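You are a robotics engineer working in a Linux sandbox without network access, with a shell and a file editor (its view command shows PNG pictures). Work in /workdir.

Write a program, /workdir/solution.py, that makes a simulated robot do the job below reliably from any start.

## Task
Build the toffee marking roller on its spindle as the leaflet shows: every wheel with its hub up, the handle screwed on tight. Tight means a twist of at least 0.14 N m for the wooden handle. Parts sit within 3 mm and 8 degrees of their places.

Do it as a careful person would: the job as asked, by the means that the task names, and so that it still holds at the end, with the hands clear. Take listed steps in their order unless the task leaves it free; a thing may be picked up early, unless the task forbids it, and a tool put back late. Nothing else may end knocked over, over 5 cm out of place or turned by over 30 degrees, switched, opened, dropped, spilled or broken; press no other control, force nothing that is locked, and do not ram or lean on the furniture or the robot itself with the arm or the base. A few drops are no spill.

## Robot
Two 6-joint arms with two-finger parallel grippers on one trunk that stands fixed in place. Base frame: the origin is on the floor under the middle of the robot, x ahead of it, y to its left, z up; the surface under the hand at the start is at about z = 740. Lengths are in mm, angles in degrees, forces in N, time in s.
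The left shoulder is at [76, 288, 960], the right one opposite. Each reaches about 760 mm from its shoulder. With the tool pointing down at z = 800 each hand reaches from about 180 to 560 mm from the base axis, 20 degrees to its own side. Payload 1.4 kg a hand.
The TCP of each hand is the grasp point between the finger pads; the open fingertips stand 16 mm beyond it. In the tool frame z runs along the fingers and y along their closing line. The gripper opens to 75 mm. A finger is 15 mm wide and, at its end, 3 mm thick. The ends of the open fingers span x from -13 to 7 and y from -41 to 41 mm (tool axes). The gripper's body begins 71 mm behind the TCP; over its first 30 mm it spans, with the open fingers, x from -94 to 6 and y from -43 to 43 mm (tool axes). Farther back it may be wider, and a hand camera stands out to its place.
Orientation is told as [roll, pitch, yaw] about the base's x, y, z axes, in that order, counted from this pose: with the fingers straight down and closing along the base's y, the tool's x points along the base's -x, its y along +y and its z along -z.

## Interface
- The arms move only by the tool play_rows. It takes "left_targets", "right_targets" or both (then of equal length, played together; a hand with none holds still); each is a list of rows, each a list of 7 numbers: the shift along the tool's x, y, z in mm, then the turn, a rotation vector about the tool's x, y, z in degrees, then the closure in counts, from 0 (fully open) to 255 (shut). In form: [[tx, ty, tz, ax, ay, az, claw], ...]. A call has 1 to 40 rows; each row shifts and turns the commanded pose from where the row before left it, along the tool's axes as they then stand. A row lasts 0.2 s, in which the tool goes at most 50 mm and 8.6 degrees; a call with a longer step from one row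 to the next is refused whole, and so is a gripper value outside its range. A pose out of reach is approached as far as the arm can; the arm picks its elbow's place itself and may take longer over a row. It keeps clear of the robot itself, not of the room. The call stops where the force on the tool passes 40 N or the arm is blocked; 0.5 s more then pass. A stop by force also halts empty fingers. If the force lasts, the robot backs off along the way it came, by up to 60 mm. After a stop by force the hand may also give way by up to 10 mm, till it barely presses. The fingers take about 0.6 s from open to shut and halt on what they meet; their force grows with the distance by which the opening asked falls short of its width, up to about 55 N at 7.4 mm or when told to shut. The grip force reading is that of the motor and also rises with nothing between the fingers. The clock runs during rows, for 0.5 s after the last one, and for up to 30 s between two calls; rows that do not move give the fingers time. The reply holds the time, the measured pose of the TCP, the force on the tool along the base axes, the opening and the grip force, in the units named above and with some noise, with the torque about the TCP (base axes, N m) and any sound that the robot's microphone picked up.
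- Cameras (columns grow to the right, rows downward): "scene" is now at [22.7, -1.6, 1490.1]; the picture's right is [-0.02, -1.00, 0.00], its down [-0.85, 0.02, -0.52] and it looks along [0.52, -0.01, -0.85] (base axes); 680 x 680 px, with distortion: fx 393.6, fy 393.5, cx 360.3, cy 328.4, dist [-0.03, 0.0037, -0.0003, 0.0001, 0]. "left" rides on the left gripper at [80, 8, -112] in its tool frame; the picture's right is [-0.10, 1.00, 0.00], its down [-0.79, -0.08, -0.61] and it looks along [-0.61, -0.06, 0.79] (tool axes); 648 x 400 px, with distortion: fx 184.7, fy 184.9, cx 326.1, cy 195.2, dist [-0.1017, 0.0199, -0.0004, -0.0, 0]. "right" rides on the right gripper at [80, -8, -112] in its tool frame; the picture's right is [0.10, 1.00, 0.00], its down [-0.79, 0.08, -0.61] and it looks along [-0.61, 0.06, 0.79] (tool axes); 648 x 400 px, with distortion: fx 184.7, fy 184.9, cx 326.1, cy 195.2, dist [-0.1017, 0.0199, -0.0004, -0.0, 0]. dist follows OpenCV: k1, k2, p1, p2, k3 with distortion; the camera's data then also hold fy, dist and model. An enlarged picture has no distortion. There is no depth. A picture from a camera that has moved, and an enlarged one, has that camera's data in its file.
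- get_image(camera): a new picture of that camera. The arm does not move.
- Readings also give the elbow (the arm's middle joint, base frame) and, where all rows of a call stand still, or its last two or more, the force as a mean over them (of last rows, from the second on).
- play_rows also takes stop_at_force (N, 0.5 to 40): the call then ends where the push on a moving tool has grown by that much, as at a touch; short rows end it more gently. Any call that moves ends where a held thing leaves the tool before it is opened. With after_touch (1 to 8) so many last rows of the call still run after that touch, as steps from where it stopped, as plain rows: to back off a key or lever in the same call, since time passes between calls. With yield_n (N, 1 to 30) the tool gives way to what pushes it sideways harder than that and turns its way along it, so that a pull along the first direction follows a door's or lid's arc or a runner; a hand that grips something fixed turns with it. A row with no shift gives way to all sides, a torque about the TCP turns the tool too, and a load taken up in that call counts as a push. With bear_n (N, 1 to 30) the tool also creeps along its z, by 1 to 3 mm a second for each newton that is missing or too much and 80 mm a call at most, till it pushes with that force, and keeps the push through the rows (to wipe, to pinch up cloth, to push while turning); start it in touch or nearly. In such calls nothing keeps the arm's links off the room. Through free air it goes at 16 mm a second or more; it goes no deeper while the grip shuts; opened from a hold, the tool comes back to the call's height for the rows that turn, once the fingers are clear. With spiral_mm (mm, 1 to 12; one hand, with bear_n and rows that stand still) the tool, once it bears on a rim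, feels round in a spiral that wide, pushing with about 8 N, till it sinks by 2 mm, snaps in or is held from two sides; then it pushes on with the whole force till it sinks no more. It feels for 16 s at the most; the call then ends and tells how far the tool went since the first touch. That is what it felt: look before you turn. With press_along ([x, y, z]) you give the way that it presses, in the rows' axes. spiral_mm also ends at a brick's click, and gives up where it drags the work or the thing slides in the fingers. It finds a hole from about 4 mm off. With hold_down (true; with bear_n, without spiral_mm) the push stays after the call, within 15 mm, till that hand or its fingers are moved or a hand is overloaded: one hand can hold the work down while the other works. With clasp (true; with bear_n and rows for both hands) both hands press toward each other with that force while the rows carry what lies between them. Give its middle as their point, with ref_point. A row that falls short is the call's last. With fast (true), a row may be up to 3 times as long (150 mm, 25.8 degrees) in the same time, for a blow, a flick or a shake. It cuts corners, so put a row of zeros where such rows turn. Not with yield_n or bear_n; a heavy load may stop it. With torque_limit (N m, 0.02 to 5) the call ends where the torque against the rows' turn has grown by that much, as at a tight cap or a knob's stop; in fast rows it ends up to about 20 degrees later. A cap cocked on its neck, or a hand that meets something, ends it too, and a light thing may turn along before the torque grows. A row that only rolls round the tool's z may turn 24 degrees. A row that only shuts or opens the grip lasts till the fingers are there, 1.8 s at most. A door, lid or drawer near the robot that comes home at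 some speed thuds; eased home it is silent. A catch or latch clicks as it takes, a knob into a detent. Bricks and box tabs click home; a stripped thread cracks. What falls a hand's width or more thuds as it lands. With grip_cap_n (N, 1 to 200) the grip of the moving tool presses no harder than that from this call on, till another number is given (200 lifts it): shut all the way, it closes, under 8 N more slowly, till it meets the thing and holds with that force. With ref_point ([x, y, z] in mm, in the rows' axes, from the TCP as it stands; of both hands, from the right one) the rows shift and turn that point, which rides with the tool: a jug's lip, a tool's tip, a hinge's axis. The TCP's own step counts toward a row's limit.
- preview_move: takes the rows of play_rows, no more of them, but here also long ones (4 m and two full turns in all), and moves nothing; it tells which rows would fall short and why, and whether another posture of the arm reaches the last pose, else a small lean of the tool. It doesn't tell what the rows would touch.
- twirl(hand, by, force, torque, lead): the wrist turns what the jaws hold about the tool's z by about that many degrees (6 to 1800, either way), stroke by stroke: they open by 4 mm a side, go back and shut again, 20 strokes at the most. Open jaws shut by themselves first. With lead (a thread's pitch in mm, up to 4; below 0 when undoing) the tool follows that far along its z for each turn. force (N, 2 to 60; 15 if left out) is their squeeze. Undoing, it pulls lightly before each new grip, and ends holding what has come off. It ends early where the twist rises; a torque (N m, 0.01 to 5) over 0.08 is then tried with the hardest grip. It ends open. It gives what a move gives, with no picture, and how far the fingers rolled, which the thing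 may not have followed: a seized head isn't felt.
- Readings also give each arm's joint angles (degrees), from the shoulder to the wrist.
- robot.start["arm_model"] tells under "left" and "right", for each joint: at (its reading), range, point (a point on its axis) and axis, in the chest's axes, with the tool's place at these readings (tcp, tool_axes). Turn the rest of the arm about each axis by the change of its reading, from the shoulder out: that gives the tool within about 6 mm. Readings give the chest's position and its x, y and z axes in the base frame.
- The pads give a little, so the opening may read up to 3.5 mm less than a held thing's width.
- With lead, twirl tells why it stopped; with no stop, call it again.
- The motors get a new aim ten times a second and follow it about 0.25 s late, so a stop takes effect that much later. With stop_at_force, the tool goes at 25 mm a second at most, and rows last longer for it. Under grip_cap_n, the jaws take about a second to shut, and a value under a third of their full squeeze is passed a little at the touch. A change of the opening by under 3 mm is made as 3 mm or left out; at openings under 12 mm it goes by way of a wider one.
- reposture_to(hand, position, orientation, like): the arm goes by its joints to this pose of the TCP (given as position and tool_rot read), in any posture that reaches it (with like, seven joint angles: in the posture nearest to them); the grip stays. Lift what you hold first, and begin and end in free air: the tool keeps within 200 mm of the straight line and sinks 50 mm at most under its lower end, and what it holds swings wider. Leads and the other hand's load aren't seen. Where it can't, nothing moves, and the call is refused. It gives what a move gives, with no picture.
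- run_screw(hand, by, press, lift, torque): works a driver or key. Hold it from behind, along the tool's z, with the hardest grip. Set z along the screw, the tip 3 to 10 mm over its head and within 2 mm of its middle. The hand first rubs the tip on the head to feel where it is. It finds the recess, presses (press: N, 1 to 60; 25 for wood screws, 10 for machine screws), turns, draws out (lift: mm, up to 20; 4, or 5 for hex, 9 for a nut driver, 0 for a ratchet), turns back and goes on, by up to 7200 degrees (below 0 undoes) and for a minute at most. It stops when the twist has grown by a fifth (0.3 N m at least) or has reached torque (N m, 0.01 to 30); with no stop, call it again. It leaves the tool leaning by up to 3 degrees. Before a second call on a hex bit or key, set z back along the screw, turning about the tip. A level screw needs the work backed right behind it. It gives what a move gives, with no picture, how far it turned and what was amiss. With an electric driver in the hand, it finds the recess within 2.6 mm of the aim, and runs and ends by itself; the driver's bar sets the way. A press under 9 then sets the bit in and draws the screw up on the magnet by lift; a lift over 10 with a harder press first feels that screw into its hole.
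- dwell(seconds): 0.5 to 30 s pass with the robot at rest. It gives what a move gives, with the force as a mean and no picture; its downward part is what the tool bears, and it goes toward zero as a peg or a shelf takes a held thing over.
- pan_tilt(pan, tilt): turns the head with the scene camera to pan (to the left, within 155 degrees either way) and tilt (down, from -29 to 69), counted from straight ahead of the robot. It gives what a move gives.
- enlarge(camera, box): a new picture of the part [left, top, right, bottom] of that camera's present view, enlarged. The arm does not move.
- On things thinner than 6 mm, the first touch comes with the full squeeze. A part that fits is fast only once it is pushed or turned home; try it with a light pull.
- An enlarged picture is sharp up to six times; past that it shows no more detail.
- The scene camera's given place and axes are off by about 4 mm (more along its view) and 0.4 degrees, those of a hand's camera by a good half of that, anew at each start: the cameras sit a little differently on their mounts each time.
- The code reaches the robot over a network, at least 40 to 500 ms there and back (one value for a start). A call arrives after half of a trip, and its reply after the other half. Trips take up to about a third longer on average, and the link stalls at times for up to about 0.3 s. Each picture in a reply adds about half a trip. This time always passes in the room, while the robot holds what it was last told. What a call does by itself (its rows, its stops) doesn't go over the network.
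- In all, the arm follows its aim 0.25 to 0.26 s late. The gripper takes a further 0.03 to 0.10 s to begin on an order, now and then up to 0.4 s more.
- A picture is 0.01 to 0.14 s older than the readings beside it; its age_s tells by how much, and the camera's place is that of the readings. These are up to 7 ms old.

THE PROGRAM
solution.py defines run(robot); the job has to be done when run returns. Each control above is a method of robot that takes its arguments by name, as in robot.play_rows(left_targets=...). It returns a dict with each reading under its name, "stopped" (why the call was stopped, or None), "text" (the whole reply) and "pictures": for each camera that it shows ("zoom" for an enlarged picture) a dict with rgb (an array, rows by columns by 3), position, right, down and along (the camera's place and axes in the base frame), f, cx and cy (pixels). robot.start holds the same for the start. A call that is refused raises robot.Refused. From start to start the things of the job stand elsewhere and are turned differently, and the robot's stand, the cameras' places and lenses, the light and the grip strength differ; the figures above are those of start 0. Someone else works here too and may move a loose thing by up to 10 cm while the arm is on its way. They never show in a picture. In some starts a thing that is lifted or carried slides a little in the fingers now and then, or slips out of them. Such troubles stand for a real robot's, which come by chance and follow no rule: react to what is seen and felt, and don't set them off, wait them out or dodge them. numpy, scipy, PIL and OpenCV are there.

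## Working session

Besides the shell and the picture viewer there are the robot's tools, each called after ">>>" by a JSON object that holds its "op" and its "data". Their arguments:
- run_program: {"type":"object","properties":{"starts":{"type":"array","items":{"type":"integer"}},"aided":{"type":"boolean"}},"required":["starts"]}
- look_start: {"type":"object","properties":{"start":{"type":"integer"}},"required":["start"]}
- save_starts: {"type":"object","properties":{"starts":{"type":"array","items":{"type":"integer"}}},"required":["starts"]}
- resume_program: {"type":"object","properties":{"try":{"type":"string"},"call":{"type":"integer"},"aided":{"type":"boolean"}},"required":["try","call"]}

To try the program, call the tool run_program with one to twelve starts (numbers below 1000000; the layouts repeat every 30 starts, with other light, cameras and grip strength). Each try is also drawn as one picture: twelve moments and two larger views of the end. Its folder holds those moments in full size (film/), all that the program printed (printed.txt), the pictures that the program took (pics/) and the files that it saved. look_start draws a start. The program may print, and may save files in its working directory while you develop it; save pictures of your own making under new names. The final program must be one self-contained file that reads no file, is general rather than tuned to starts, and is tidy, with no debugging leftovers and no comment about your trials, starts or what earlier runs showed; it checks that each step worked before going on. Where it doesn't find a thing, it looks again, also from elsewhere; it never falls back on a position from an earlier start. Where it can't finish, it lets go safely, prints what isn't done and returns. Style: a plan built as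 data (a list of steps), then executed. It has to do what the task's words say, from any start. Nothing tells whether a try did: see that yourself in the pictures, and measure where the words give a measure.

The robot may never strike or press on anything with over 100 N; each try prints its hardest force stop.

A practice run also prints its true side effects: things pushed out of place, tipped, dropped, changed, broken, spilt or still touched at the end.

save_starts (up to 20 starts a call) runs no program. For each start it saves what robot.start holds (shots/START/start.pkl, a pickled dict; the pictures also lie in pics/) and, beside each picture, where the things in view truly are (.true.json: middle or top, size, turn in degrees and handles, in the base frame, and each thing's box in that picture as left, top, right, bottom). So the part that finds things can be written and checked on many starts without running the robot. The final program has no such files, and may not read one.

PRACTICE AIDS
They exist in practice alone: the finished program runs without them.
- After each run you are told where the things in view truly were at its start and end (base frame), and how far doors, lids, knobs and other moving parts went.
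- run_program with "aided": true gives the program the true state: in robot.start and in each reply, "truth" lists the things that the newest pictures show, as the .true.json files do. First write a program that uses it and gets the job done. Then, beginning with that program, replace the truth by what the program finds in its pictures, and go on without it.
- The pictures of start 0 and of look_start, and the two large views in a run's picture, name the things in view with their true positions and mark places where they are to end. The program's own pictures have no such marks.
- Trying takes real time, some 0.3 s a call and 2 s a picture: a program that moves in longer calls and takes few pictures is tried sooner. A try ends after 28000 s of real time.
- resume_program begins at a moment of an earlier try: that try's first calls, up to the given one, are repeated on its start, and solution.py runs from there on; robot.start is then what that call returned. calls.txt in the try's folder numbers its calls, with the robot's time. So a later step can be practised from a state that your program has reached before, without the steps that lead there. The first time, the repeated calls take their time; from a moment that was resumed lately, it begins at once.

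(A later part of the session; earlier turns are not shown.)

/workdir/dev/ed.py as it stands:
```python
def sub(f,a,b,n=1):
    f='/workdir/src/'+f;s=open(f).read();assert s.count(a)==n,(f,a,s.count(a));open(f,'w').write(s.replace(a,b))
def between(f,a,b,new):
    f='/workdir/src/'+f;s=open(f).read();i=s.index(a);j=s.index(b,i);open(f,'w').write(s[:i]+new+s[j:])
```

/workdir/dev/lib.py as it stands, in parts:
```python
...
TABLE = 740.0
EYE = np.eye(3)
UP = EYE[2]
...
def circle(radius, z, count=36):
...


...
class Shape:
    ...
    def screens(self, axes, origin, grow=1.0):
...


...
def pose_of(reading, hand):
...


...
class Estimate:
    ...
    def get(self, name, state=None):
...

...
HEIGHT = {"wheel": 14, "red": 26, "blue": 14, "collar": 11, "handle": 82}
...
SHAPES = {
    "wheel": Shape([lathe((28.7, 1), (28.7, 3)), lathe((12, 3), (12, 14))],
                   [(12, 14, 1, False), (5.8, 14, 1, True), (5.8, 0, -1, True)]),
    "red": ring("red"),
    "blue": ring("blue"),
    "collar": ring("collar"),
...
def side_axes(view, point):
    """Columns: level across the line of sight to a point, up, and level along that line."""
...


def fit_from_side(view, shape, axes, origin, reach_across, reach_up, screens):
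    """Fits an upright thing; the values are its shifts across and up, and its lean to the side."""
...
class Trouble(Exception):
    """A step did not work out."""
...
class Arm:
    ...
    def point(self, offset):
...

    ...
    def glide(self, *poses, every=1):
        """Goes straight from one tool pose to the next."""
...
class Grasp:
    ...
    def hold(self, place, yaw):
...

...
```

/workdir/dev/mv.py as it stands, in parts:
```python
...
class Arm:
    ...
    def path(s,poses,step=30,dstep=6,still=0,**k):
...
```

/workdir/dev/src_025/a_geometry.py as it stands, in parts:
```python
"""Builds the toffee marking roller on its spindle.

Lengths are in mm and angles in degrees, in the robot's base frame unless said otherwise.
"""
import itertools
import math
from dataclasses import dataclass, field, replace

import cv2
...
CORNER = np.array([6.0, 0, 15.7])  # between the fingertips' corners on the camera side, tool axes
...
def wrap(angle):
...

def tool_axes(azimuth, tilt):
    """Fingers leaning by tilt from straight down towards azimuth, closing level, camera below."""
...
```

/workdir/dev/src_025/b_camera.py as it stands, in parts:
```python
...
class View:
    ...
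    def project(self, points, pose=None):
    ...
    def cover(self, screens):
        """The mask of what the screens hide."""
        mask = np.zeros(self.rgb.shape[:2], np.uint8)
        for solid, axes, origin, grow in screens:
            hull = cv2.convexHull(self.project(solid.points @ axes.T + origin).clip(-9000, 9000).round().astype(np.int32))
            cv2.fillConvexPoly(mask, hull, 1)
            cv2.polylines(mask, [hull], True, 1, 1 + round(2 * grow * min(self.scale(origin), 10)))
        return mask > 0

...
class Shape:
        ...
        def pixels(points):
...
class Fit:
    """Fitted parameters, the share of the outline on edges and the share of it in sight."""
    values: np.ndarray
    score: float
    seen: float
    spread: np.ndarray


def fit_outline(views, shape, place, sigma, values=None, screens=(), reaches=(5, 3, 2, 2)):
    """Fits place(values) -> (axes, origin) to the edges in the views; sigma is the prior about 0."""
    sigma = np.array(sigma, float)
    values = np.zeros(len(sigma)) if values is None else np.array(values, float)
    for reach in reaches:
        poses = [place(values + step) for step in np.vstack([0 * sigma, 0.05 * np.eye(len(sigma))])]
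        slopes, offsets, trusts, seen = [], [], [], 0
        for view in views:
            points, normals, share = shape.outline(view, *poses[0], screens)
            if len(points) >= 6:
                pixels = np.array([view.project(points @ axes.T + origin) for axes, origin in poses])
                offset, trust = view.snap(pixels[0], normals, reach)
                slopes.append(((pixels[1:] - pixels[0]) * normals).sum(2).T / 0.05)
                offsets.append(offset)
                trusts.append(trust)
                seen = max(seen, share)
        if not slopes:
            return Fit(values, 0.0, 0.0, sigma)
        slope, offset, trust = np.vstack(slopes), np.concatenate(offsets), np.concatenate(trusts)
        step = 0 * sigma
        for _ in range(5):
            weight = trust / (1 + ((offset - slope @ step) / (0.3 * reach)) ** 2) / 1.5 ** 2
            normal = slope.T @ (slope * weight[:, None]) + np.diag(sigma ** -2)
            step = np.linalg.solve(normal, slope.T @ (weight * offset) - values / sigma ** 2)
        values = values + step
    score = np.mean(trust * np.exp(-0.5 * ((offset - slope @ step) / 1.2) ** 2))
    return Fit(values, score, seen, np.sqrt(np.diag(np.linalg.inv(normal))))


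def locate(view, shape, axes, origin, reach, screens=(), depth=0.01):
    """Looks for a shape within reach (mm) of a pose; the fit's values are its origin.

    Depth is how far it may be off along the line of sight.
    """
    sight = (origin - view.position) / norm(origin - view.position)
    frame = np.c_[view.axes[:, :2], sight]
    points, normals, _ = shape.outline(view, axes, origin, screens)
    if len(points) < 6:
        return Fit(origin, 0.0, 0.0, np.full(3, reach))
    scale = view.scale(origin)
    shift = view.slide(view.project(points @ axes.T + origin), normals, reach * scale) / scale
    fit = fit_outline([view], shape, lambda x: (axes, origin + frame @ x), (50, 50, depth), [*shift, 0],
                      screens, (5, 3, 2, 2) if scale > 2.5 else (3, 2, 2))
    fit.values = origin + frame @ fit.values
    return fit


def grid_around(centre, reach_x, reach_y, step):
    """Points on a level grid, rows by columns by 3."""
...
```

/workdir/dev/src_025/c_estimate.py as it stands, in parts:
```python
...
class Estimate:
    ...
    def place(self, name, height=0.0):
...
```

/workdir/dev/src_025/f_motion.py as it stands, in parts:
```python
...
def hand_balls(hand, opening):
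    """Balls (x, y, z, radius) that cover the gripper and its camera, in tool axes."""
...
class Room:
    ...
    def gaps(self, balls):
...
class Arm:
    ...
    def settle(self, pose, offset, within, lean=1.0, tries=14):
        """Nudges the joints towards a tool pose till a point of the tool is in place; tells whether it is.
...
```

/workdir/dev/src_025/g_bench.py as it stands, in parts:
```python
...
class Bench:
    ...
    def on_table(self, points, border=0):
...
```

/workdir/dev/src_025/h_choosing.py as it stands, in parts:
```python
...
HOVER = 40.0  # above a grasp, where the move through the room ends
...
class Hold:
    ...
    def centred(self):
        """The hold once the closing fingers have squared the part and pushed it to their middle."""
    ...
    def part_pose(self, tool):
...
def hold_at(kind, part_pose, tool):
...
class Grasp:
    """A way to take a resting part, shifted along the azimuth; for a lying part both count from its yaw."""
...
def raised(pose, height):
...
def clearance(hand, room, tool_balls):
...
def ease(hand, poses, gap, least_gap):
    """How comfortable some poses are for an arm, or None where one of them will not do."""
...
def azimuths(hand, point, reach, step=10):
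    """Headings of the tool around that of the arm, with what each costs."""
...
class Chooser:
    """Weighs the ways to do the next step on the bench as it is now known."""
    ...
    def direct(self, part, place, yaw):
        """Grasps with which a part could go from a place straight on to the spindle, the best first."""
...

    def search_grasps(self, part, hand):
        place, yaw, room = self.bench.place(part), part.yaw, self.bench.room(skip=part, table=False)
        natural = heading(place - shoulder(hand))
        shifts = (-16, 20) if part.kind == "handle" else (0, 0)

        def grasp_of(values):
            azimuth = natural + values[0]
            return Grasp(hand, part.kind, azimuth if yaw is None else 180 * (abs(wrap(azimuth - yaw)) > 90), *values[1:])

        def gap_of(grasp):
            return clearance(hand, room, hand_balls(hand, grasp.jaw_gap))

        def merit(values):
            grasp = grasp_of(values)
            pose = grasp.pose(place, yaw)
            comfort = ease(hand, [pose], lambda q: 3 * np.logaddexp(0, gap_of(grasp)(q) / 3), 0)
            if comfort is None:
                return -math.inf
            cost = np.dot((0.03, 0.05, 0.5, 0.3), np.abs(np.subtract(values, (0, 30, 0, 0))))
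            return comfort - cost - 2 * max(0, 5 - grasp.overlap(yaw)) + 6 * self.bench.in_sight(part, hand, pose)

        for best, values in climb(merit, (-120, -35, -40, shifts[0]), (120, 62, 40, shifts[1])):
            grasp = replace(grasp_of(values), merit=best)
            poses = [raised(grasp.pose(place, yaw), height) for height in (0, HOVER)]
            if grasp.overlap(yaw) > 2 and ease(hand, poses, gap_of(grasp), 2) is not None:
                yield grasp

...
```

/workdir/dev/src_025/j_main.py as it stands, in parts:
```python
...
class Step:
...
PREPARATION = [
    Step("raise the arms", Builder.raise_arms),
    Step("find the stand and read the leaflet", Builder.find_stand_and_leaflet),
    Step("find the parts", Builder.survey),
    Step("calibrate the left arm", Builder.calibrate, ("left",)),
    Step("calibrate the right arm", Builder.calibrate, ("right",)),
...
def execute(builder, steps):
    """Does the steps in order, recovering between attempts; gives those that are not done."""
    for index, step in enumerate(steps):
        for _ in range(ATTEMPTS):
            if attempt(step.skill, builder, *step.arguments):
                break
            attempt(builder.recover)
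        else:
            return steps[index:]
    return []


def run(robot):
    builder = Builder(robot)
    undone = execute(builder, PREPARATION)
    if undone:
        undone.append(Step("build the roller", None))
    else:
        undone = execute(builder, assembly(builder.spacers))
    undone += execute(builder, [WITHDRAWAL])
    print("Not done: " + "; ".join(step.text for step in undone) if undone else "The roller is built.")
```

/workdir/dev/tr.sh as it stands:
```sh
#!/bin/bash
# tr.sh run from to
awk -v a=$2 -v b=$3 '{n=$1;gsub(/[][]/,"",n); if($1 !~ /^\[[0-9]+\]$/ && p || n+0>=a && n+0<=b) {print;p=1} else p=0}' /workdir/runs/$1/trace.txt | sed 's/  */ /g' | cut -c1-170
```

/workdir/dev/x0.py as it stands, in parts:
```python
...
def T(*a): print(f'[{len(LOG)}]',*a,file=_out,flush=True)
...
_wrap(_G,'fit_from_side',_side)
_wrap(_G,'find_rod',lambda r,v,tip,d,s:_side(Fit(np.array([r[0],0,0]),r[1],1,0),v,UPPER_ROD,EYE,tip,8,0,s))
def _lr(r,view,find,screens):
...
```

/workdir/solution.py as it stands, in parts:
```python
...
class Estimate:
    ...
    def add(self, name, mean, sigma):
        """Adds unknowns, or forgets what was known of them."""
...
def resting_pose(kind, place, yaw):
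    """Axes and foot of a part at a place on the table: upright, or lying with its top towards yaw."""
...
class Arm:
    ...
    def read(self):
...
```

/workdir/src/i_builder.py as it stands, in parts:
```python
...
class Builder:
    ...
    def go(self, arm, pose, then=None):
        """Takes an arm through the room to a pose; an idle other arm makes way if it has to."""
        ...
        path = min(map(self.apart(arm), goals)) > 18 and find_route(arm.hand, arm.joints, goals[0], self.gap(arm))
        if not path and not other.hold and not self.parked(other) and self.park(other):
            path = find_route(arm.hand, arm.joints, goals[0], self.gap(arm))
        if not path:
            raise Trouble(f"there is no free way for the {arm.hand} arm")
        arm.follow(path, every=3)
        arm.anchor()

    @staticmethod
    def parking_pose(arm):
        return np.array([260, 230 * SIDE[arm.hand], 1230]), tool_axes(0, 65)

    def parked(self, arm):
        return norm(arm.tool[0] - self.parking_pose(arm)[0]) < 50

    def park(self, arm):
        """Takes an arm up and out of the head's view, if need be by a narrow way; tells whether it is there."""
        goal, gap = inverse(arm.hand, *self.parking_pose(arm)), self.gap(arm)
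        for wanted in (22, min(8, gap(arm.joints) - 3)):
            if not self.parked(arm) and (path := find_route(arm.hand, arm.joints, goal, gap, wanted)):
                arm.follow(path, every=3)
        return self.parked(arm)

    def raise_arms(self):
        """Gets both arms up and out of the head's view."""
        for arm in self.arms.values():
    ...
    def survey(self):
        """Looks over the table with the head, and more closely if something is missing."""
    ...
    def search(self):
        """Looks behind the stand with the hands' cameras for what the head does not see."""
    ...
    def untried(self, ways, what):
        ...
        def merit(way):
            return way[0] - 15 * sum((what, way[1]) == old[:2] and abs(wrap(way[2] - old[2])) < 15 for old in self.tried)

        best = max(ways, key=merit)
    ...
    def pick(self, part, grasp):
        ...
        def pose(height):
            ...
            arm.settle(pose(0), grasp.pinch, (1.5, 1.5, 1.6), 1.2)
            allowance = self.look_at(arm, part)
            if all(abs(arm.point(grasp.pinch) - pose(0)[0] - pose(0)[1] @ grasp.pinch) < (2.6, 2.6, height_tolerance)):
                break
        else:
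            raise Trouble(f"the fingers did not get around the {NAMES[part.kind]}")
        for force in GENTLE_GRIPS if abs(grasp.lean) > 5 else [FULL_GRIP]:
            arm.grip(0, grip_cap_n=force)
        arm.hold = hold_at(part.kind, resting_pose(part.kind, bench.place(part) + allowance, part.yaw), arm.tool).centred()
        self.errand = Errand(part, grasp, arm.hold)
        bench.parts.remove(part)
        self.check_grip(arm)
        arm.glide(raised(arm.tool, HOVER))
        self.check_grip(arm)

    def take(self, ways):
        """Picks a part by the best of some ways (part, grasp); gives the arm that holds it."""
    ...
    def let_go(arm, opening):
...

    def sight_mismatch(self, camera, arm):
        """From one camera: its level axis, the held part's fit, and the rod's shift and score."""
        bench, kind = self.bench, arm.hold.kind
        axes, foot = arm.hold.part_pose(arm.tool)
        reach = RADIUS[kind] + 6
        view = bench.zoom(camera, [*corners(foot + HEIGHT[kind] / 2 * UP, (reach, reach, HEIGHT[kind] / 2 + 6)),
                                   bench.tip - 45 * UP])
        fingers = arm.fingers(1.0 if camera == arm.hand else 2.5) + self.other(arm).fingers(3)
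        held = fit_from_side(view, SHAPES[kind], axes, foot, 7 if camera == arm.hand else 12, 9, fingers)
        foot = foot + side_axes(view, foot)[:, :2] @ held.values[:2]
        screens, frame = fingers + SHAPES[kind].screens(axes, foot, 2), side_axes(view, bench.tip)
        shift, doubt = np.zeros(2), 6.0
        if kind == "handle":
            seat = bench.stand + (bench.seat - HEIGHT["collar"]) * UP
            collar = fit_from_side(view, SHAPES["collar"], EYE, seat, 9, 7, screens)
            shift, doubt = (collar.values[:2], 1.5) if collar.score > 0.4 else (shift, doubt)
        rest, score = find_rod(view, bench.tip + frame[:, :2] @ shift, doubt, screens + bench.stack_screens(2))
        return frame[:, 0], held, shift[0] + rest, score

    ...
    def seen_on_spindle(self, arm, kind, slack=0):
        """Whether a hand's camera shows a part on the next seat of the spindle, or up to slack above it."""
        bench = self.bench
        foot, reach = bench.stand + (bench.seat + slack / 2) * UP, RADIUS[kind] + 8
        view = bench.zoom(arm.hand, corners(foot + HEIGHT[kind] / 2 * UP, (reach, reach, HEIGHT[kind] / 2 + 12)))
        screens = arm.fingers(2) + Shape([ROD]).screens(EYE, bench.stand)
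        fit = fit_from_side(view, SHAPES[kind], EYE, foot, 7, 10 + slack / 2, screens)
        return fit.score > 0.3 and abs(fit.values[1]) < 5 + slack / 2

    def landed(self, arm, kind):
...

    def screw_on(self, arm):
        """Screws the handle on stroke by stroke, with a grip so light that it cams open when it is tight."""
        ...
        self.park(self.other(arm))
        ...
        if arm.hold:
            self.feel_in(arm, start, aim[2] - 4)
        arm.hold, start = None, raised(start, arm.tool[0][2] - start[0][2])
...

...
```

```bash
cd /workdir/dev; python3 - <<'E'
from ed import *
B='i_builder.py'
sub(B,'''    def sight_mismatch(self, camera, arm):''','''    def collar_shift(self, view, screens):
        """How far across and up from its place a view shows the collar on top of the stack, or None."""
        bench = self.bench
        if bench.stack[-1:] != ["collar"]:
            return None
        fit = fit_from_side(view, SHAPES["collar"], EYE, bench.stand + (bench.seat - HEIGHT["collar"]) * UP, 9, 8, screens)
        return fit.values[:2] if fit.score > 0.4 else None

    def sight_mismatch(self, camera, arm):''')
sub(B,'''        shift, doubt = np.zeros(2), 6.0
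        if kind == "handle":
            seat = bench.stand + (bench.seat - HEIGHT["collar"]) * UP
            collar = fit_from_side(view, SHAPES["collar"], EYE, seat, 9, 7, screens)
            shift, doubt = (collar.values[:2], 1.5) if collar.score > 0.4 else (shift, doubt)
''','''        collar = self.collar_shift(view, screens)
        shift, doubt = (np.zeros(2), 6.0) if collar is None else (collar, 1.5)
''')
sub(B,'''        return fit.score > 0.3 and abs(fit.values[1]) < 5 + slack / 2
''','''        foot = foot + side_axes(view, foot)[:, :2] @ fit.values[:2]
        collar = self.collar_shift(view, screens + SHAPES[kind].screens(EYE, foot))
        shift, tolerance = (0, 7) if collar is None else (collar[1], 4.5)
        return fit.score > 0.3 and -5 < foot[2] - shift - TABLE - bench.seat < tolerance + slack
''')
between(B,'''    @staticmethod
    def feel_in''','    def screw_on','''    @staticmethod
    def feel_in(arm, pose, level):
        """Circles about a pose until the held handle has sunk over the rod's tip, to below a level."""
        radii = [1.5, 2.5, 3.5]
        while arm.point(arm.hold.foot)[2] > level:
            if not radii:
                raise Trouble("the handle did not go onto the rod")
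            arm.glide(*[(pose[0] + shift, pose[1]) for shift in circle(radii.pop(0), 0, 8)], pose)

''')
E
./tr.sh 025_start18 706 716 >/dev/null; python3 - <<'E'
import pickle,sys
sys.path.insert(0,'/workdir/dev')
from lib import *
np.set_printoptions(precision=1,suppress=True,linewidth=200)
log=pickle.load(open('/workdir/runs/025_start18/log.pkl','rb'))
for i in list(range(706,718))+list(range(733,745)):
    c,k,r,p=log[i]
    h='left'
    if h+'_targets' in k or k.get('hand')==h:
        tcp,ax=pose_of(r,h)
        print(i+1,c,len(k.get(h+'_targets',[])),tcp,'foot',tcp+ax@(46.6,0,7.8),r[h+'_ft_force'],r[h+'_width'],r.get('heard'))
E
grep -l "did not go onto the rod" /workdir/runs/02*/trace.txt
```

```text
709 play_rows 3 [ 575.3  -98.4 1058.5] foot [ 582.4  -99.  1011.8] [-4.0, 4.4, -0.6] 23.4 None
710 play_rows 1 [ 575.4  -98.2 1059. ] foot [ 582.5  -98.8 1012.3] [-2.8, 2.8, -1.0] 23.4 None
712 play_rows 3 [ 575.9  -97.5 1060.2] foot [ 583.4  -98.4 1013.6] [4.6, -7.1, 3.0] 23.4 None
713 play_rows 11 [ 575.1  -97.9 1060.3] foot [ 582.8  -99.  1013.7] [4.9, -6.3, 2.1] 23.4 None
714 play_rows 11 [ 576.2  -97.2 1060.1] foot [ 583.9  -98.3 1013.5] [5.3, -6.7, 2.9] 23.4 None
715 play_rows 11 [ 575.2  -96.1 1060.3] foot [ 583.   -97.3 1013.7] [4.3, -7.0, 0.4] 23.4 None
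716 play_rows 5 [ 575.8  -98.7 1077.4] foot [ 582.7 -100.2 1030.7] [-1.1, 0.1, -3.2] 23.4 None
735 play_rows 3 [ 574.4  -99.3 1062.4] foot [ 580.5  -99.9 1015.5] [-0.5, 0.2, 2.9] 23.4 None
736 play_rows 3 [ 574.6  -99.  1058.8] foot [ 580.7  -99.6 1011.9] [0.2, -4.2, 1.2] 23.4 None
737 play_rows 1 [ 574.8  -98.8 1058.8] foot [ 580.9  -99.4 1012. ] [-0.8, -0.2, 1.3] 23.4 None
739 play_rows 3 [ 574.5  -98.7 1057.8] foot [ 580.7  -99.4 1011. ] [-0.2, -0.5, 3.6] 23.4 None
740 play_rows 1 [ 574.8  -98.4 1057.8] foot [ 581.3  -99.2 1011. ] [0.2, -0.6, 2.7] 23.7 None
741 play_rows 11 [ 575.5  -97.  1062.6] foot [ 582.  -100.4 1015.9] [5.0, -5.6, 0.8] 23.7 None
742 play_rows 11 [ 575.2  -93.7 1059.9] foot [ 579.8  -98.8 1013.1] [-5.5, 3.8, -1.2] 23.7 None
743 play_rows 11 [ 576.   -91.  1058.1] foot [ 578.3  -97.1 1011.3] [-8.9, 2.9, -1.4] 23.7 None
744 play_rows 1 [ 576.1  -91.8 1059.1] foot [ 578.5  -97.9 1012.3] [0.6, -1.3, 1.6] 47.7 None
745 play_rows 23 [ 575.6  -96.8 1058.9] foot [ 581.7  -97.4 1012.1] [-5.4, 7.3, -1.5] 47.7 None
/workdir/runs/023_start29/trace.txt
/workdir/runs/025_start18/trace.txt
```

```bash
cd /workdir/runs; for f in 02[0-5]_*/trace.txt; do awk -v f=${f%/*} '/ aim /{l=$0} /handle depth/{print f, l, $4}' $f; done | sed 's/[][]/ /g' | awk '{printf "%s est %s true %s depth %.1f\n",$1,$10,$16,$NF}'; cd ../dev; ./tr.sh 023_start29 600 720 | grep -v side | head -40
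```

```text
023_start1 est 5.3 true 4. depth -7.9
023_start11 est 6.2 true 6. depth -8.1
023_start14 est 6.2 true 6. depth -7.8
023_start17 est 5.1 true 3. depth -5.9
023_start23 est 5.3 true 5. depth -8.2
023_start26 est 5.9 true 6. depth -8.6
023_start7 est 6.1 true 6. depth -8.6
025_start0 est 5.9 true 5. depth -7.8
025_start15 est 5.5 true 5. depth -6.9
025_start18 est 5.8 true 3. depth -6.8
025_start19 est 5.1 true 4. depth -7.5
025_start20 est 5.6 true 4. depth -7.3
025_start21 est 6.5 true 7. depth -8.7
025_start22 est 5.4 true 4. depth -7.7
025_start25 est 5.6 true 3. depth -6.2
025_start27 est 6. true 3. depth -5.2
025_start28 est 6.3 true 6. depth -8.0
025_start29 est 5.1 true 3. depth -6.9
025_start8 est 5.1 true 2. depth -6.3
[614] settle False 15 [ 1.2 -1. 3. ] [-3.0, 4.9, 0.8]
[615] look handle 12 0.58 fit-pred [-0.2 -0.1 1.4] corner-place [ 0.6 -1.4 5. ] -144.91661750823621
[630] settle False 15 [ 1. -0.9 3. ] [-2.7, 2.9, 0.3]
[631] look handle 12 0.58 fit-pred [0. 0. 1.5] corner-place [ 0.3 -1.3 4.9] -144.86972453190788
[631] TROUBLE in pick the fingers did not get around the wooden handle
[631] TROUBLE the fingers did not get around the wooden handle
[631] get_clear left 36.6 [-166.8 -46.2 20.6] False
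[633] get_clear right 55.3 [-266.5 -192.7 492.9] False
[636] scan scene ['handle 12~'] missing []
[637] scan scene ['handle 12~'] missing []
[637] MOUNT handle
[637] pick handle 12 [362.3 -80.7 740. ] left az 0 tilt 0 lean 0 along 7 merit 44
[641] look handle 12 0.65 fit-pred [ 0.4 -0.2 1.8] corner-place [ 1.1 -0.2 42.8] -145.08770384206628
[643] look handle 12 0.65 fit-pred [ 0.1 -0.5 2.3] corner-place [-1.3 0.2 18.6] -145.32138417313465
[646] settle True 3 [0.7 0. 2.3] [-2.1, 2.8, 0.5]
[661] settle False 15 [ 0.7 -1. 3.1] [-1.6, 3.9, 1.0]
[662] look handle 12 0.68 fit-pred [0.8 0.1 3.1] corner-place [ 0.1 -1.4 5. ] -145.18286100610288
[677] settle False 15 [ 1.7 -0.3 3.1] [-2.0, 1.3, 1.2]
[678] look handle 12 0.61 fit-pred [-0.4 -0.4 1.4] corner-place [ 1.1 -0.8 5.1] -145.02824035442933
[693] settle False 15 [ 1.4 -0.5 2.8] [-1.6, 2.1, 2.0]
[694] look handle 12 0.68 fit-pred [1.5 0.5 3.2] corner-place [ 0.8 -1. 4.8] -145.06219759993746
[694] TROUBLE in pick the fingers did not get around the wooden handle
[694] TROUBLE the fingers did not get around the wooden handle
[694] get_clear left 36.6 [-166.5 -46. 20.4] False
[696] get_clear right 55.3 [-266.6 -192.9 492.5] False
[699] scan scene ['handle 12~'] missing []
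[700] scan scene ['handle 12~'] missing []
[700] MOUNT handle
[700] pick handle 12 [362.1 -80.7 740. ] left az 0 tilt 0 lean 0 along 7 merit 44
[704] look handle 12 0.64 fit-pred [0.8 0.3 2.1] corner-place [ 0.4 -2.1 41.7] -145.08469019633517
[706] look handle 12 0.63 fit-pred [1. 0.3 0.4] corner-place [-1.6 -0.2 17. ] -144.95548527748917
[709] settle True 3 [-0.5 0. -1.2] [0.6, 0.0, 1.0]
```

```bash
cd /workdir/dev; python3 - <<'E'
from ed import *
sub('i_builder.py','self.feel_in(arm, start, aim[2] - 4)','self.feel_in(arm, start, aim[2] - 3)')
C='b_camera.py'
sub(C,'''    seen: float
    spread: np.ndarray
''','''    seen: float
''')
sub(C,'return Fit(values, 0.0, 0.0, sigma)','return Fit(values, 0.0, 0.0)')
sub(C,'return Fit(values, score, seen, np.sqrt(np.diag(np.linalg.inv(normal))))','return Fit(values, score, seen)')
sub(C,'return Fit(origin, 0.0, 0.0, np.full(3, reach))','return Fit(origin, 0.0, 0.0)')
E
sed -i 's/r\[1\],1,0),v,UPPER_ROD/r[1],1),v,UPPER_ROD/' x0.py
cat > x2.py <<'E'

def _lay(self,kind):
    b=self.bench
    parts=[p for p in b.parts if p.kind==kind and p.yaw is None]
    ch=Chooser(b)
    ways=[(p,g) for p in parts for g in ch.direct(p,b.place(p),None)]
    if not ways: return
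    arm=self.take(ways);hand=arm.hand;h=arm.hold
    room=b.room(table=False);gap=clearance(hand,room,hand_balls(hand,50))
    spots=grid_around(b.stand,200,320,30).reshape(-1,3)
    spots=spots[b.on_table(spots,90)&(room.gaps(np.c_[spots+5*UP,np.full(len(spots),45)])>15)]
    best=None
    for spot in spots:
        for az,c in azimuths(hand,spot,60,30):
            for rot in (88,75):
                axes=tool_axes(az,h.tilt-rot);pose=spot-axes@h.foot,axes
                ax,ft=h.part_pose(pose)
                low=min((SHAPES[kind].points@ax[2]+ft[2]).min(),(pose[0]+axes@CORNER)[2]-4)
                pose=raised(pose,TABLE-low)
                m=ease(hand,[pose,raised(pose,HOVER)],gap,15)
                if m is not None and (best is None or m+rot/3-c>best[0]): best=m+rot/3-c,pose,spot,rot
    T('lay',best[2:])
    pose=best[1]
    self.go(arm,raised(pose,HOVER),then=pose);arm.glide(raised(pose,10));arm.settle(raised(pose,1.5),CORNER,(4,4,1.6),1.5,8)
    self.let_go(arm,50);self.errand=None;arm.glide(raised(arm.tool,HOVER));self.tried=[];self.survey()
for k in ('red','red','blue','blue'): PREPARATION.append(Step('lay',_lay,(k,)))
ATTEMPTS=5
_assembly=assembly
def assembly(s): return _assembly(s)[:8]
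E
python3 mk.py x0.py x2.py; python3 -c "import sys;sys.path.insert(0,'/workdir');import solution"; rm -f trace.txt; awk 'length>120{print FILENAME":"FNR": "length}' ../src/*
```

```text
../src/b_camera.py:52: 122
../src/h_choosing.py:208: 121
../src/i_builder.py:187: 121
../src/i_builder.py:226: 123
../src/i_builder.py:320: 123
```

>>> {"op": "run_program", "data": {"starts": [0,4,13], "aided": true}}

```text
start 0: the program ran to its end; ended at 765 s after 554 calls; force stops 0; side effects: tm blue3 on the floor; picture: runs/026_start0/film.png
truly, at the start (base frame, mm): brass marking wheel middle [404.0, 76.0, 747.0], turned -44.0 degrees; long red spacer middle [369.0, -265.0, 753.0], turned -95.0 degrees; brass marking wheel middle [341.0, 189.0, 747.0], turned 127.0 degrees; short blue spacer middle [625.0, -231.0, 747.0], turned -19.0 degrees; brass marking wheel middle [516.0, -238.0, 747.0], turned -44.0 degrees; short blue spacer middle [527.0, 52.0, 747.0], turned -118.0 degrees; brass marking wheel middle [565.0, 231.0, 747.0], turned 149.0 degrees; long red spacer middle [440.0, -137.0, 753.0], turned -33.0 degrees; brass marking wheel middle [624.0, 86.0, 747.0], turned 55.0 degrees; steel collar middle [699.0, -186.0, 745.0], turned -147.0 degrees; wooden handle middle [351.0, -159.0, 752.0], turned 133.0 degrees; roller spindle middle [530.0, -50.0, 881.0], turned -90.0 degrees
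truly, at the end (base frame, mm): brass marking wheel middle [531.0, -50.0, 841.0], turned -65.0 degrees; long red spacer middle [431.0, -260.0, 751.0], turned -143.0 degrees; brass marking wheel middle [531.0, -50.0, 909.0], turned 100.0 degrees; short blue spacer middle [516.0, -218.0, 11.0], turned -75.0 degrees; brass marking wheel middle [531.0, -50.0, 881.0], turned -18.0 degrees; short blue spacer middle [531.0, -50.0, 895.0], turned 14.0 degrees; brass marking wheel middle [565.0, 231.0, 747.0], turned 149.0 degrees; long red spacer middle [531.0, -50.0, 861.0], turned 49.0 degrees; brass marking wheel middle [624.0, 86.0, 747.0], turned 55.0 degrees; steel collar middle [699.0, -186.0, 745.0], turned -147.0 degrees; wooden handle middle [351.0, -159.0, 752.0], turned 133.0 degrees
BUG TypeError("'NoneType' object is not subscriptable")
[398] no short blue spacer was found
[434] no short blue spacer was found
[470] no short blue spacer was found
[506] no short blue spacer was found
[542] no short blue spacer was found
Not done: slide on a short blue spacer; slide on a marking wheel; slide on a long red spacer

start 4: the program ran to its end; ended at 897 s after 521 calls; force stops 0; side effects: none; picture: runs/026_start4/film.png
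truly, at the start (base frame, mm): brass marking wheel middle [552.0, 246.0, 747.0], turned 74.0 degrees; long red spacer middle [368.0, -324.0, 753.0], turned 99.0 degrees; brass marking wheel middle [440.0, 254.0, 747.0], turned 17.0 degrees; short blue spacer middle [393.0, -241.0, 747.0], turned 77.0 degrees; brass marking wheel middle [505.0, -179.0, 747.0], turned 108.0 degrees; short blue spacer middle [308.0, -299.0, 747.0], turned 81.0 degrees; brass marking wheel middle [543.0, 61.0, 747.0], turned 64.0 degrees; long red spacer middle [560.0, -353.0, 753.0], turned -45.0 degrees; brass marking wheel middle [345.0, -9.0, 747.0], turned 157.0 degrees; steel collar middle [418.0, -41.0, 745.0], turned -16.0 degrees; wooden handle middle [415.0, -145.0, 752.0], turned -40.0 degrees; roller spindle middle [530.0, -50.0, 881.0], turned -90.0 degrees
truly, at the end (base frame, mm): brass marking wheel middle [552.0, 246.0, 747.0], turned 74.0 degrees; long red spacer middle [530.0, -50.0, 861.0], turned -131.0 degrees; brass marking wheel middle [440.0, 254.0, 747.0], turned 17.0 degrees; short blue spacer middle [530.0, -50.0, 895.0], turned 102.0 degrees; brass marking wheel middle [530.0, -50.0, 909.0], turned 137.0 degrees; short blue spacer middle [531.0, -50.0, 841.0], turned 171.0 degrees; brass marking wheel middle [543.0, 61.0, 747.0], turned 64.0 degrees; long red spacer middle [456.0, -318.0, 751.0], turned -149.0 degrees; brass marking wheel middle [530.0, -50.0, 881.0], turned 136.0 degrees; steel collar middle [418.0, -41.0, 745.0], turned -16.0 degrees; wooden handle middle [415.0, -145.0, 752.0], turned -40.0 degrees
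BUG TypeError("'NoneType' object is not subscriptable")
BUG TypeError("'NoneType' object is not subscriptable")
[365] no short blue spacer was found
[401] no short blue spacer was found
[437] no short blue spacer was found
[473] no short blue spacer was found
[509] no short blue spacer was found
Not done: slide on a short blue spacer; slide on a marking wheel; slide on a long red spacer

start 13: the program ran to its end; ended at 767 s after 540 calls; force stops 0; side effects: none; picture: runs/026_start13/film.png
truly, at the start (base frame, mm): brass marking wheel middle [536.0, 169.0, 747.0], turned 120.0 degrees; long red spacer middle [409.0, -55.0, 753.0], turned 36.0 degrees; brass marking wheel middle [551.0, 338.0, 747.0], turned -81.0 degrees; short blue spacer middle [563.0, -31.0, 747.0], turned 65.0 degrees; brass marking wheel middle [317.0, 40.0, 747.0], turned 43.0 degrees; short blue spacer middle [501.0, -63.0, 747.0], turned 135.0 degrees; brass marking wheel middle [606.0, 52.0, 747.0], turned -141.0 degrees; long red spacer middle [320.0, -249.0, 753.0], turned 150.0 degrees; brass marking wheel middle [368.0, 412.0, 747.0], turned 93.0 degrees; steel collar middle [461.0, -212.0, 745.0], turned 12.0 degrees; wooden handle middle [576.0, -147.0, 752.0], turned -31.0 degrees; roller spindle middle [480.0, 50.0, 881.0], turned -90.0 degrees
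truly, at the end (base frame, mm): brass marking wheel middle [481.0, 50.0, 909.0], turned 113.0 degrees; long red spacer middle [480.0, 49.0, 861.0], turned 97.0 degrees; brass marking wheel middle [551.0, 338.0, 747.0], turned -81.0 degrees; short blue spacer middle [481.0, 50.0, 841.0], turned 50.0 degrees; brass marking wheel middle [480.0, 49.0, 881.0], turned 58.0 degrees; short blue spacer middle [481.0, 50.0, 895.0], turned -92.0 degrees; brass marking wheel middle [606.0, 52.0, 747.0], turned -141.0 degrees; long red spacer middle [353.0, -281.0, 751.0], turned 36.0 degrees; brass marking wheel middle [368.0, 412.0, 747.0], turned 93.0 degrees; steel collar middle [461.0, -212.0, 745.0], turned 12.0 degrees; wooden handle middle [576.0, -147.0, 752.0], turned -31.0 degrees
BUG TypeError("'NoneType' object is not subscriptable")
[384] no short blue spacer was found
[420] no short blue spacer was found
[456] no short blue spacer was found
[492] no short blue spacer was found
[528] no short blue spacer was found
Not done: slide on a short blue spacer; slide on a marking wheel; slide on a long red spacer
```

```bash
cd /workdir/dev; for r in 026_start0 026_start4 026_start13; do echo == $r; grep -v "side \|settle\|bearings\|  look\|aim \|watcher" /workdir/runs/$r/trace.txt | sed 's/  */ /g' | cut -c1-165 | sed -n '8,56p' | grep -v "^ \|Traceback"; done
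```

```text
== 026_start0
[53] pick red 8 [ 438.7 -137.1 740. ] right az 31 tilt 45 lean 0 along 0 merit 35
[69] picked 22.6 [ 7.2 -0. 17.5] 44.7
[69] lay (array([ 389.8, -338.8, 740. ]), 75)
[79] scan scene ['wheel 0', 'wheel 1', 'wheel 2', 'wheel 3', 'blue 4'] missing ['red']
[80] scan scene ['handle 5~', 'wheel 6', 'red 11~', 'red 7', 'blue 9', 'collar 10'] missing []
[80] pick red 7 [ 368.2 -264.7 740. ] right az 47 tilt 45 lean 0 along 0 merit 32
[96] picked 22.1 [ 7.3 0. 17.4] 44.6
[96] lay (array([ 421. , -247.2, 740. ]), 75)
[106] scan scene ['wheel 0', 'wheel 1', 'wheel 2', 'wheel 3', 'blue 4'] missing ['red']
[107] scan scene ['handle 5~', 'wheel 6', 'red 11~', 'red 12~', 'blue 9', 'collar 10'] missing []
[107] pick blue 9 [ 626.4 -228.7 740. ] right az 31 tilt 45 lean 0 along 0 merit 34
[126] picked 22.7 [ 8.5 0. 16.1] 45.4
TypeError: 'NoneType' object is not subscriptable

[126] get_clear left 75.0 [-271.8 281.6 494.8] False
[127] get_clear right 22.7 [ 87.3 -184.9 55.8] True
[127] pick blue 4 [527.1 55. 740. ] left az -60 tilt 49 lean 0 along 0 merit 30
[142] picked 22.7 [ 8.7 0. 17.1] 48.9
[142] lay (array([420.9, 262.3, 740. ]), 75)
[153] scan scene ['wheel 0', 'wheel 1', 'wheel 2', 'wheel 3', 'blue 13~'] missing ['blue']
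[154] scan scene ['handle 5~', 'wheel 6', 'red 11~', 'red 12~', 'collar 10'] missing ['blue']
[155] scan scene ['wheel 3', 'collar 10'] missing ['blue']
[156] scan scene ['wheel 2', 'wheel 3'] missing ['blue']
[157] scan scene ['wheel 6', 'red 12', 'collar 10'] missing ['blue']
[158] scan scene ['handle 5~', 'wheel 1', 'wheel 3', 'wheel 6'] missing ['blue']
[159] scan scene ['wheel 0', 'wheel 1', 'wheel 3', 'wheel 2', 'blue 13~'] missing ['blue']
[160] scan scene ['handle 5~', 'wheel 6', 'red 11~', 'red 12~'] missing ['blue']
[160] MOUNT wheel
[160] pick wheel 1 [403.6 78.2 740. ] right az 48 tilt 45 lean 0 along 0 merit 38
[161] !! play_rows None thud []
[175] picked 23.0 [11.4 -0. 18.7] 45.4
[197] seated True
[197] DONE wheel 294.1
[197] MOUNT red
[197] pick red 11 [ 390.7 -351.9 740. ] right az 0 tilt -20 lean 0 along 2 merit 24
[210] picked 22.9 [14.3 -0. 14.4] 70.2
[238] seated True
[238] DONE red 346.7
[238] MOUNT wheel
[238] pick wheel 6 [ 516.4 -237.3 740. ] right az 8 tilt 45 lean 0 along 0 merit 44
[252] picked 22.9 [11.5 -0. 19.4] 45.1
[275] seated True
== 026_start4
[53] pick red 8 [ 561.6 -352.3 740. ] right az 10 tilt 45 lean 0 along 0 merit 34
[68] picked 23.0 [ 8. -0. 18.1] 44.6
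[68] lay (array([ 449.8, -308.2, 740. ]), 75)
[77] scan scene ['wheel 0', 'wheel 1', 'wheel 2', 'wheel 3', 'collar 4'] missing ['red']
[78] scan scene ['handle 5~', 'wheel 0', 'wheel 6', 'red 7', 'red 11~', 'blue 9', 'blue 10', 'collar 4'] missing []
[78] pick red 7 [ 367.6 -323.7 740. ] right az -44 tilt 45 lean 0 along 0 merit 31
[92] picked 22.1 [ 8.7 -0. 17.5] 44.8
[92] lay (array([ 390.9, -367.1, 740. ]), 75)
[103] scan scene ['wheel 0', 'wheel 1', 'wheel 2', 'wheel 3', 'collar 4'] missing ['red']
[104] scan scene ['handle 5~', 'wheel 0', 'wheel 6', 'red 12~', 'red 11~', 'blue 9', 'blue 10', 'collar 4'] missing []
[104] pick blue 10 [ 393.5 -239.6 740. ] right az -6 tilt 45 lean 0 along 0 merit 34
[117] picked 22.7 [ 8.3 -0. 16.5] 44.7
TypeError: 'NoneType' object is not subscriptable

[117] get_clear left 74.9 [-272. 281.8 494.2] False
[118] get_clear right 22.7 [-143.9 -191.7 56.7] True
[118] pick blue 9 [ 308.5 -298.9 740. ] right az -64 tilt 45 lean 0 along 0 merit 32
[132] picked 22.1 [ 7.1 -0. 15.4] 45.1
TypeError: 'NoneType' object is not subscriptable

[132] get_clear left 74.9 [-272.4 281.8 494. ] False
[133] get_clear right 22.1 [-227.9 -246.7 54.4] True
[133] MOUNT wheel
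[157] seated True
[157] DONE wheel 268.6
[157] MOUNT red
[157] pick red 12 [ 392.7 -375.5 740. ] right az 0 tilt -20 lean 0 along 2 merit 27
[171] picked 23.0 [15. -0. 13.] 70.0
[192] seated True
[192] DONE red 323.1
[192] MOUNT wheel
[192] pick wheel 0 [344. -7.2 740. ] right az 46 tilt 45 lean 0 along 0 merit 44
[207] picked 22.4 [11. -0. 19.2] 45.4
[231] seated True
[231] DONE wheel 379.0
== 026_start13
[56] pick red 7 [407.1 -56. 740. ] right az 35 tilt 45 lean 0 along 0 merit 35
[71] picked 21.8 [ 8.1 0. 17.5] 44.6
[71] lay (array([ 339.3, -180.5, 740. ]), 75)
[81] scan scene ['wheel 0', 'wheel 1', 'wheel 2', 'wheel 3', 'wheel 4'] missing ['red']
[82] scan scene ['handle 5~', 'wheel 0', 'wheel 4', 'red 6', 'red 11~', 'blue 8', 'blue 9', 'collar 10'] missing []
[82] pick red 6 [ 316.1 -250.1 740. ] right az 67 tilt 45 lean 0 along 0 merit 32
[95] picked 22.6 [ 8.7 -0. 17.8] 44.9
[95] lay (array([ 339. , -270.9, 740. ]), 75)
[105] scan scene ['wheel 0', 'wheel 1', 'wheel 2', 'wheel 3', 'wheel 4'] missing ['red']
[106] scan scene ['handle 5~', 'wheel 0', 'wheel 4', 'red 12~', 'red 11~', 'blue 8', 'blue 9', 'collar 10'] missing []
[106] pick blue 8 [499.1 -64.9 740. ] right az 12 tilt 45 lean 0 along 0 merit 34
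[120] picked 22.6 [ 7.3 0. 19. ] 44.3
[120] lay (array([338.8, -61. , 740. ]), 75)
[131] scan scene ['wheel 0', 'wheel 1', 'wheel 2', 'wheel 3', 'wheel 4'] missing ['blue']
[132] scan scene ['handle 5~', 'wheel 0', 'wheel 4', 'red 12~', 'red 11~', 'blue 13~', 'blue 9', 'collar 10'] missing []
[132] pick blue 9 [561.2 -33.2 740. ] right az 52 tilt 45 lean 0 along 0 merit 34
[151] picked 22.6 [ 6.9 -0. 16.5] 45.3
TypeError: 'NoneType' object is not subscriptable

[151] get_clear left 75.1 [-222.1 183.1 492.4] False
[152] get_clear right 22.6 [ 75.6 -88.9 54.3] True
[152] MOUNT wheel
[177] seated True
[177] DONE wheel 269.8
[177] MOUNT red
[177] pick red 11 [ 344.5 -169.6 740. ] right az 0 tilt 0 lean 0 along 2 merit 29
[193] picked 22.9 [15.7 0. 6.7] 90.0
[214] seated True
[214] DONE red 320.1
[214] MOUNT wheel
[214] pick wheel 0 [313.6 40.5 740. ] left az -46 tilt 45 lean 0 along 0 merit 44
[228] picked 22.9 [10.9 0. 20.4] 44.6
[268] seated True
[268] DONE wheel 386.7
[268] MOUNT blue
[268] pick blue 13 [347.9 -68.9 740. ] right az 0 tilt -20 lean 0 along 1 merit 27
[290] picked 22.6 [ 6.8 0. 11. ] 69.9
[320] seated True
[320] DONE blue 460.8
[320] MOUNT wheel
[320] pick wheel 2 [533.4 166.7 740. ] left az -16 tilt 45 lean 0 along 0 merit 44
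[334] picked 22.6 [10.9 -0. 20.5] 44.9
```

```bash
cd /workdir/dev; python3 - <<'E'
from ed import *
B='i_builder.py'
sub('b_camera.py','''            hull = cv2.convexHull(self.project(solid.points @ axes.T + origin).clip(-9000, 9000).round().astype(np.int32))
''','''            pixels = self.project(solid.points @ axes.T + origin)
            hull = cv2.convexHull(pixels.clip(-9000, 9000).round().astype(np.int32))
''')
H='h_choosing.py'
sub(H,'''            azimuth = natural + values[0]
            return Grasp(hand, part.kind, azimuth if yaw is None else 180 * (abs(wrap(azimuth - yaw)) > 90), *values[1:])
''','''            azimuth = natural + values[0]
            if yaw is not None:
                azimuth = 180 * (abs(wrap(azimuth - yaw)) > 90)
            return Grasp(hand, part.kind, azimuth, *values[1:])
''')
sub(H,'''    def search_grasps(self, part, hand):
''','''    def search_grasps(self, part, hand):
        """Grasps of any azimuth, tilt, lean and shift that fit a hand between a part's neighbours."""
''')
sub(B,'''            return way[0] - 15 * sum((what, way[1]) == old[:2] and abs(wrap(way[2] - old[2])) < 15 for old in self.tried)
''','''            alike = [old for old in self.tried if old[:2] == (what, way[1]) and abs(wrap(way[2] - old[2])) < 15]
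            return way[0] - 15 * len(alike)
''')
sub(B,'''        arm.hold = hold_at(part.kind, resting_pose(part.kind, bench.place(part) + allowance, part.yaw), arm.tool).centred()
''','''        resting = resting_pose(part.kind, bench.place(part) + allowance, part.yaw)
        arm.hold = hold_at(part.kind, resting, arm.tool).centred()
''')
sub(B,'''        fit = fit_from_side(view, SHAPES["collar"], EYE, bench.stand + (bench.seat - HEIGHT["collar"]) * UP, 9, 8, screens)
''','''        foot = bench.stand + (bench.seat - HEIGHT["collar"]) * UP
        fit = fit_from_side(view, SHAPES["collar"], EYE, foot, 9, 8, screens)
''')
J='j_main.py'
sub(J,'gives those that are not done."""','gives the texts of those that are not done."""')
sub(J,'            return steps[index:]\n','            return [step.text for step in steps[index:]]\n')
sub(J,'''    if undone:
        undone.append(Step("build the roller", None))
    else:
        undone = execute(builder, assembly(builder.spacers))
''','''    undone += ["build the roller"] if undone else execute(builder, assembly(builder.spacers))
''')
sub(J,'"; ".join(step.text for step in undone)','"; ".join(undone)')
sub('a_geometry.py','''"""Builds the toffee marking roller on its spindle.

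Lengths are in mm and angles in degrees, in the robot's base frame unless said otherwise.
"""''','''"""Builds the toffee marking roller on its spindle.

The head's camera finds the stand, the leaflet and the parts, and both arms are calibrated against them. Each part is
then taken by sight, lined up with the rod under both hands' cameras, slid on and checked on its seat. Last, the handle
is screwed on until it is tight. The plan is at the end of the file.

Lengths are in mm and angles in degrees, in the robot's base frame unless said otherwise.
"""''')
E
python3 mk.py; awk 'length>120{print FILENAME":"FNR": "length}' ../solution.py; python3 - <<'E'
import ast,re,collections
s=open('/workdir/solution.py').read();t=ast.parse(s)
uses=collections.Counter()
for n in ast.walk(t):
    if isinstance(n,ast.Name) and isinstance(n.ctx,ast.Load): uses[n.id]+=1
    if isinstance(n,ast.Attribute) and isinstance(n.ctx,ast.Load): uses[n.attr]+=1
defs=set()
for n in ast.walk(t):
    if isinstance(n,(ast.FunctionDef,ast.ClassDef)): defs.add(n.name)
    if isinstance(n,ast.Name) and isinstance(n.ctx,ast.Store): defs.add(n.id)
    if isinstance(n,ast.Attribute) and isinstance(n.ctx,ast.Store): defs.add(n.attr)
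    if isinstance(n,ast.alias): defs.add((n.asname or n.name).split('.')[0])
print('unused',[d for d in defs if not uses[d]])
for f in ast.walk(t):
    if isinstance(f,ast.FunctionDef):
        loads={n.id for n in ast.walk(f) if isinstance(n,ast.Name) and isinstance(n.ctx,ast.Load)}
        st={n.id for n in ast.walk(f) if isinstance(n,ast.Name) and isinstance(n.ctx,ast.Store)}|{a.arg for a in f.args.args}
        u=st-loads-{'_','self'}
        if u: print(f.name,u)
import builtins
print('undefined',{n.id for n in ast.walk(t) if isinstance(n,ast.Name) and isinstance(n.ctx,ast.Load)}-defs-set(dir(builtins))-{a.arg for n in ast.walk(t) if isinstance(n,ast.arguments) for a in n.args+n.kwonlyargs+[x for x in (n.vararg,n.kwarg) if x]})
print([ (i+1,l) for i,l in enumerate(s.split('\n')) if re.search(r'print\(|open\(|truth|trial|start ?\d',l)])
E
wc ../solution.py; tail -45 ../solution.py
```

```text
unused ['__post_init__', '_', 'run', '__init__']
undefined {'trouble', 'refusal'}
[(195, '        """Strength of edges across the normals at the pixels (points by trials by 2)."""'), (469, '        def pixels(trial):'), (470, '            camera, tool = self.poses(view, trial)'), (472, '                                 else np.array([*self.get(s.name, trial), TABLE]) + s.offset'), (481, '                trial = state.copy()'), (482, '                trial[index] += 1e-3'), (483, '                slopes[:, index] = (pixels(trial) - expected) / 1e-3'), (1458, '            trial = np.clip(values + step * np.subtract(high, low), low, high)'), (1459, '            best, values = max((best, values), (merit(trial), tuple(trial)))'), (2142, '        print("Trouble:", trouble)'), (2164, '    print("Not done: " + "; ".join(undone) if undone else "The roller is built.")')]
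  2164  12185 102039 ../solution.py
    Step("find the stand and read the leaflet", Builder.find_stand_and_leaflet),
    Step("find the parts", Builder.survey),
    Step("calibrate the left arm", Builder.calibrate, ("left",)),
    Step("calibrate the right arm", Builder.calibrate, ("right",)),
    Step("look for hidden parts", Builder.search),
    Step("make room behind the stand", Builder.free_stand),
]
WITHDRAWAL = Step("take the hands away", Builder.withdraw)


def assembly(spacers):
    """The leaflet's steps: wheels with its spacers between them, then the collar and the handle."""
    kinds = ["wheel", *itertools.chain(*[(spacer, "wheel") for spacer in spacers]), "collar"]
    return [*[Step(f"slide on a {NAMES[kind]}", Builder.mount, (kind,)) for kind in kinds],
            Step("screw the handle on tight", Builder.mount, ("handle",))]


def attempt(skill, *arguments):
    """Runs a skill and tells whether it worked."""
    try:
        skill(*arguments)
    except (Trouble, ArithmeticError, ValueError, TypeError, cv2.error) as trouble:
        print("Trouble:", trouble)
        return False
    return True


def execute(builder, steps):
    """Does the steps in order, recovering between attempts; gives the texts of those that are not done."""
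    for index, step in enumerate(steps):
        for _ in range(ATTEMPTS):
            if attempt(step.skill, builder, *step.arguments):
                break
            attempt(builder.recover)
        else:
            return [step.text for step in steps[index:]]
    return []


def run(robot):
    builder = Builder(robot)
    undone = execute(builder, PREPARATION)
    undone += ["build the roller"] if undone else execute(builder, assembly(builder.spacers))
    undone += execute(builder, [WITHDRAWAL])
    print("Not done: " + "; ".join(undone) if undone else "The roller is built.")
```

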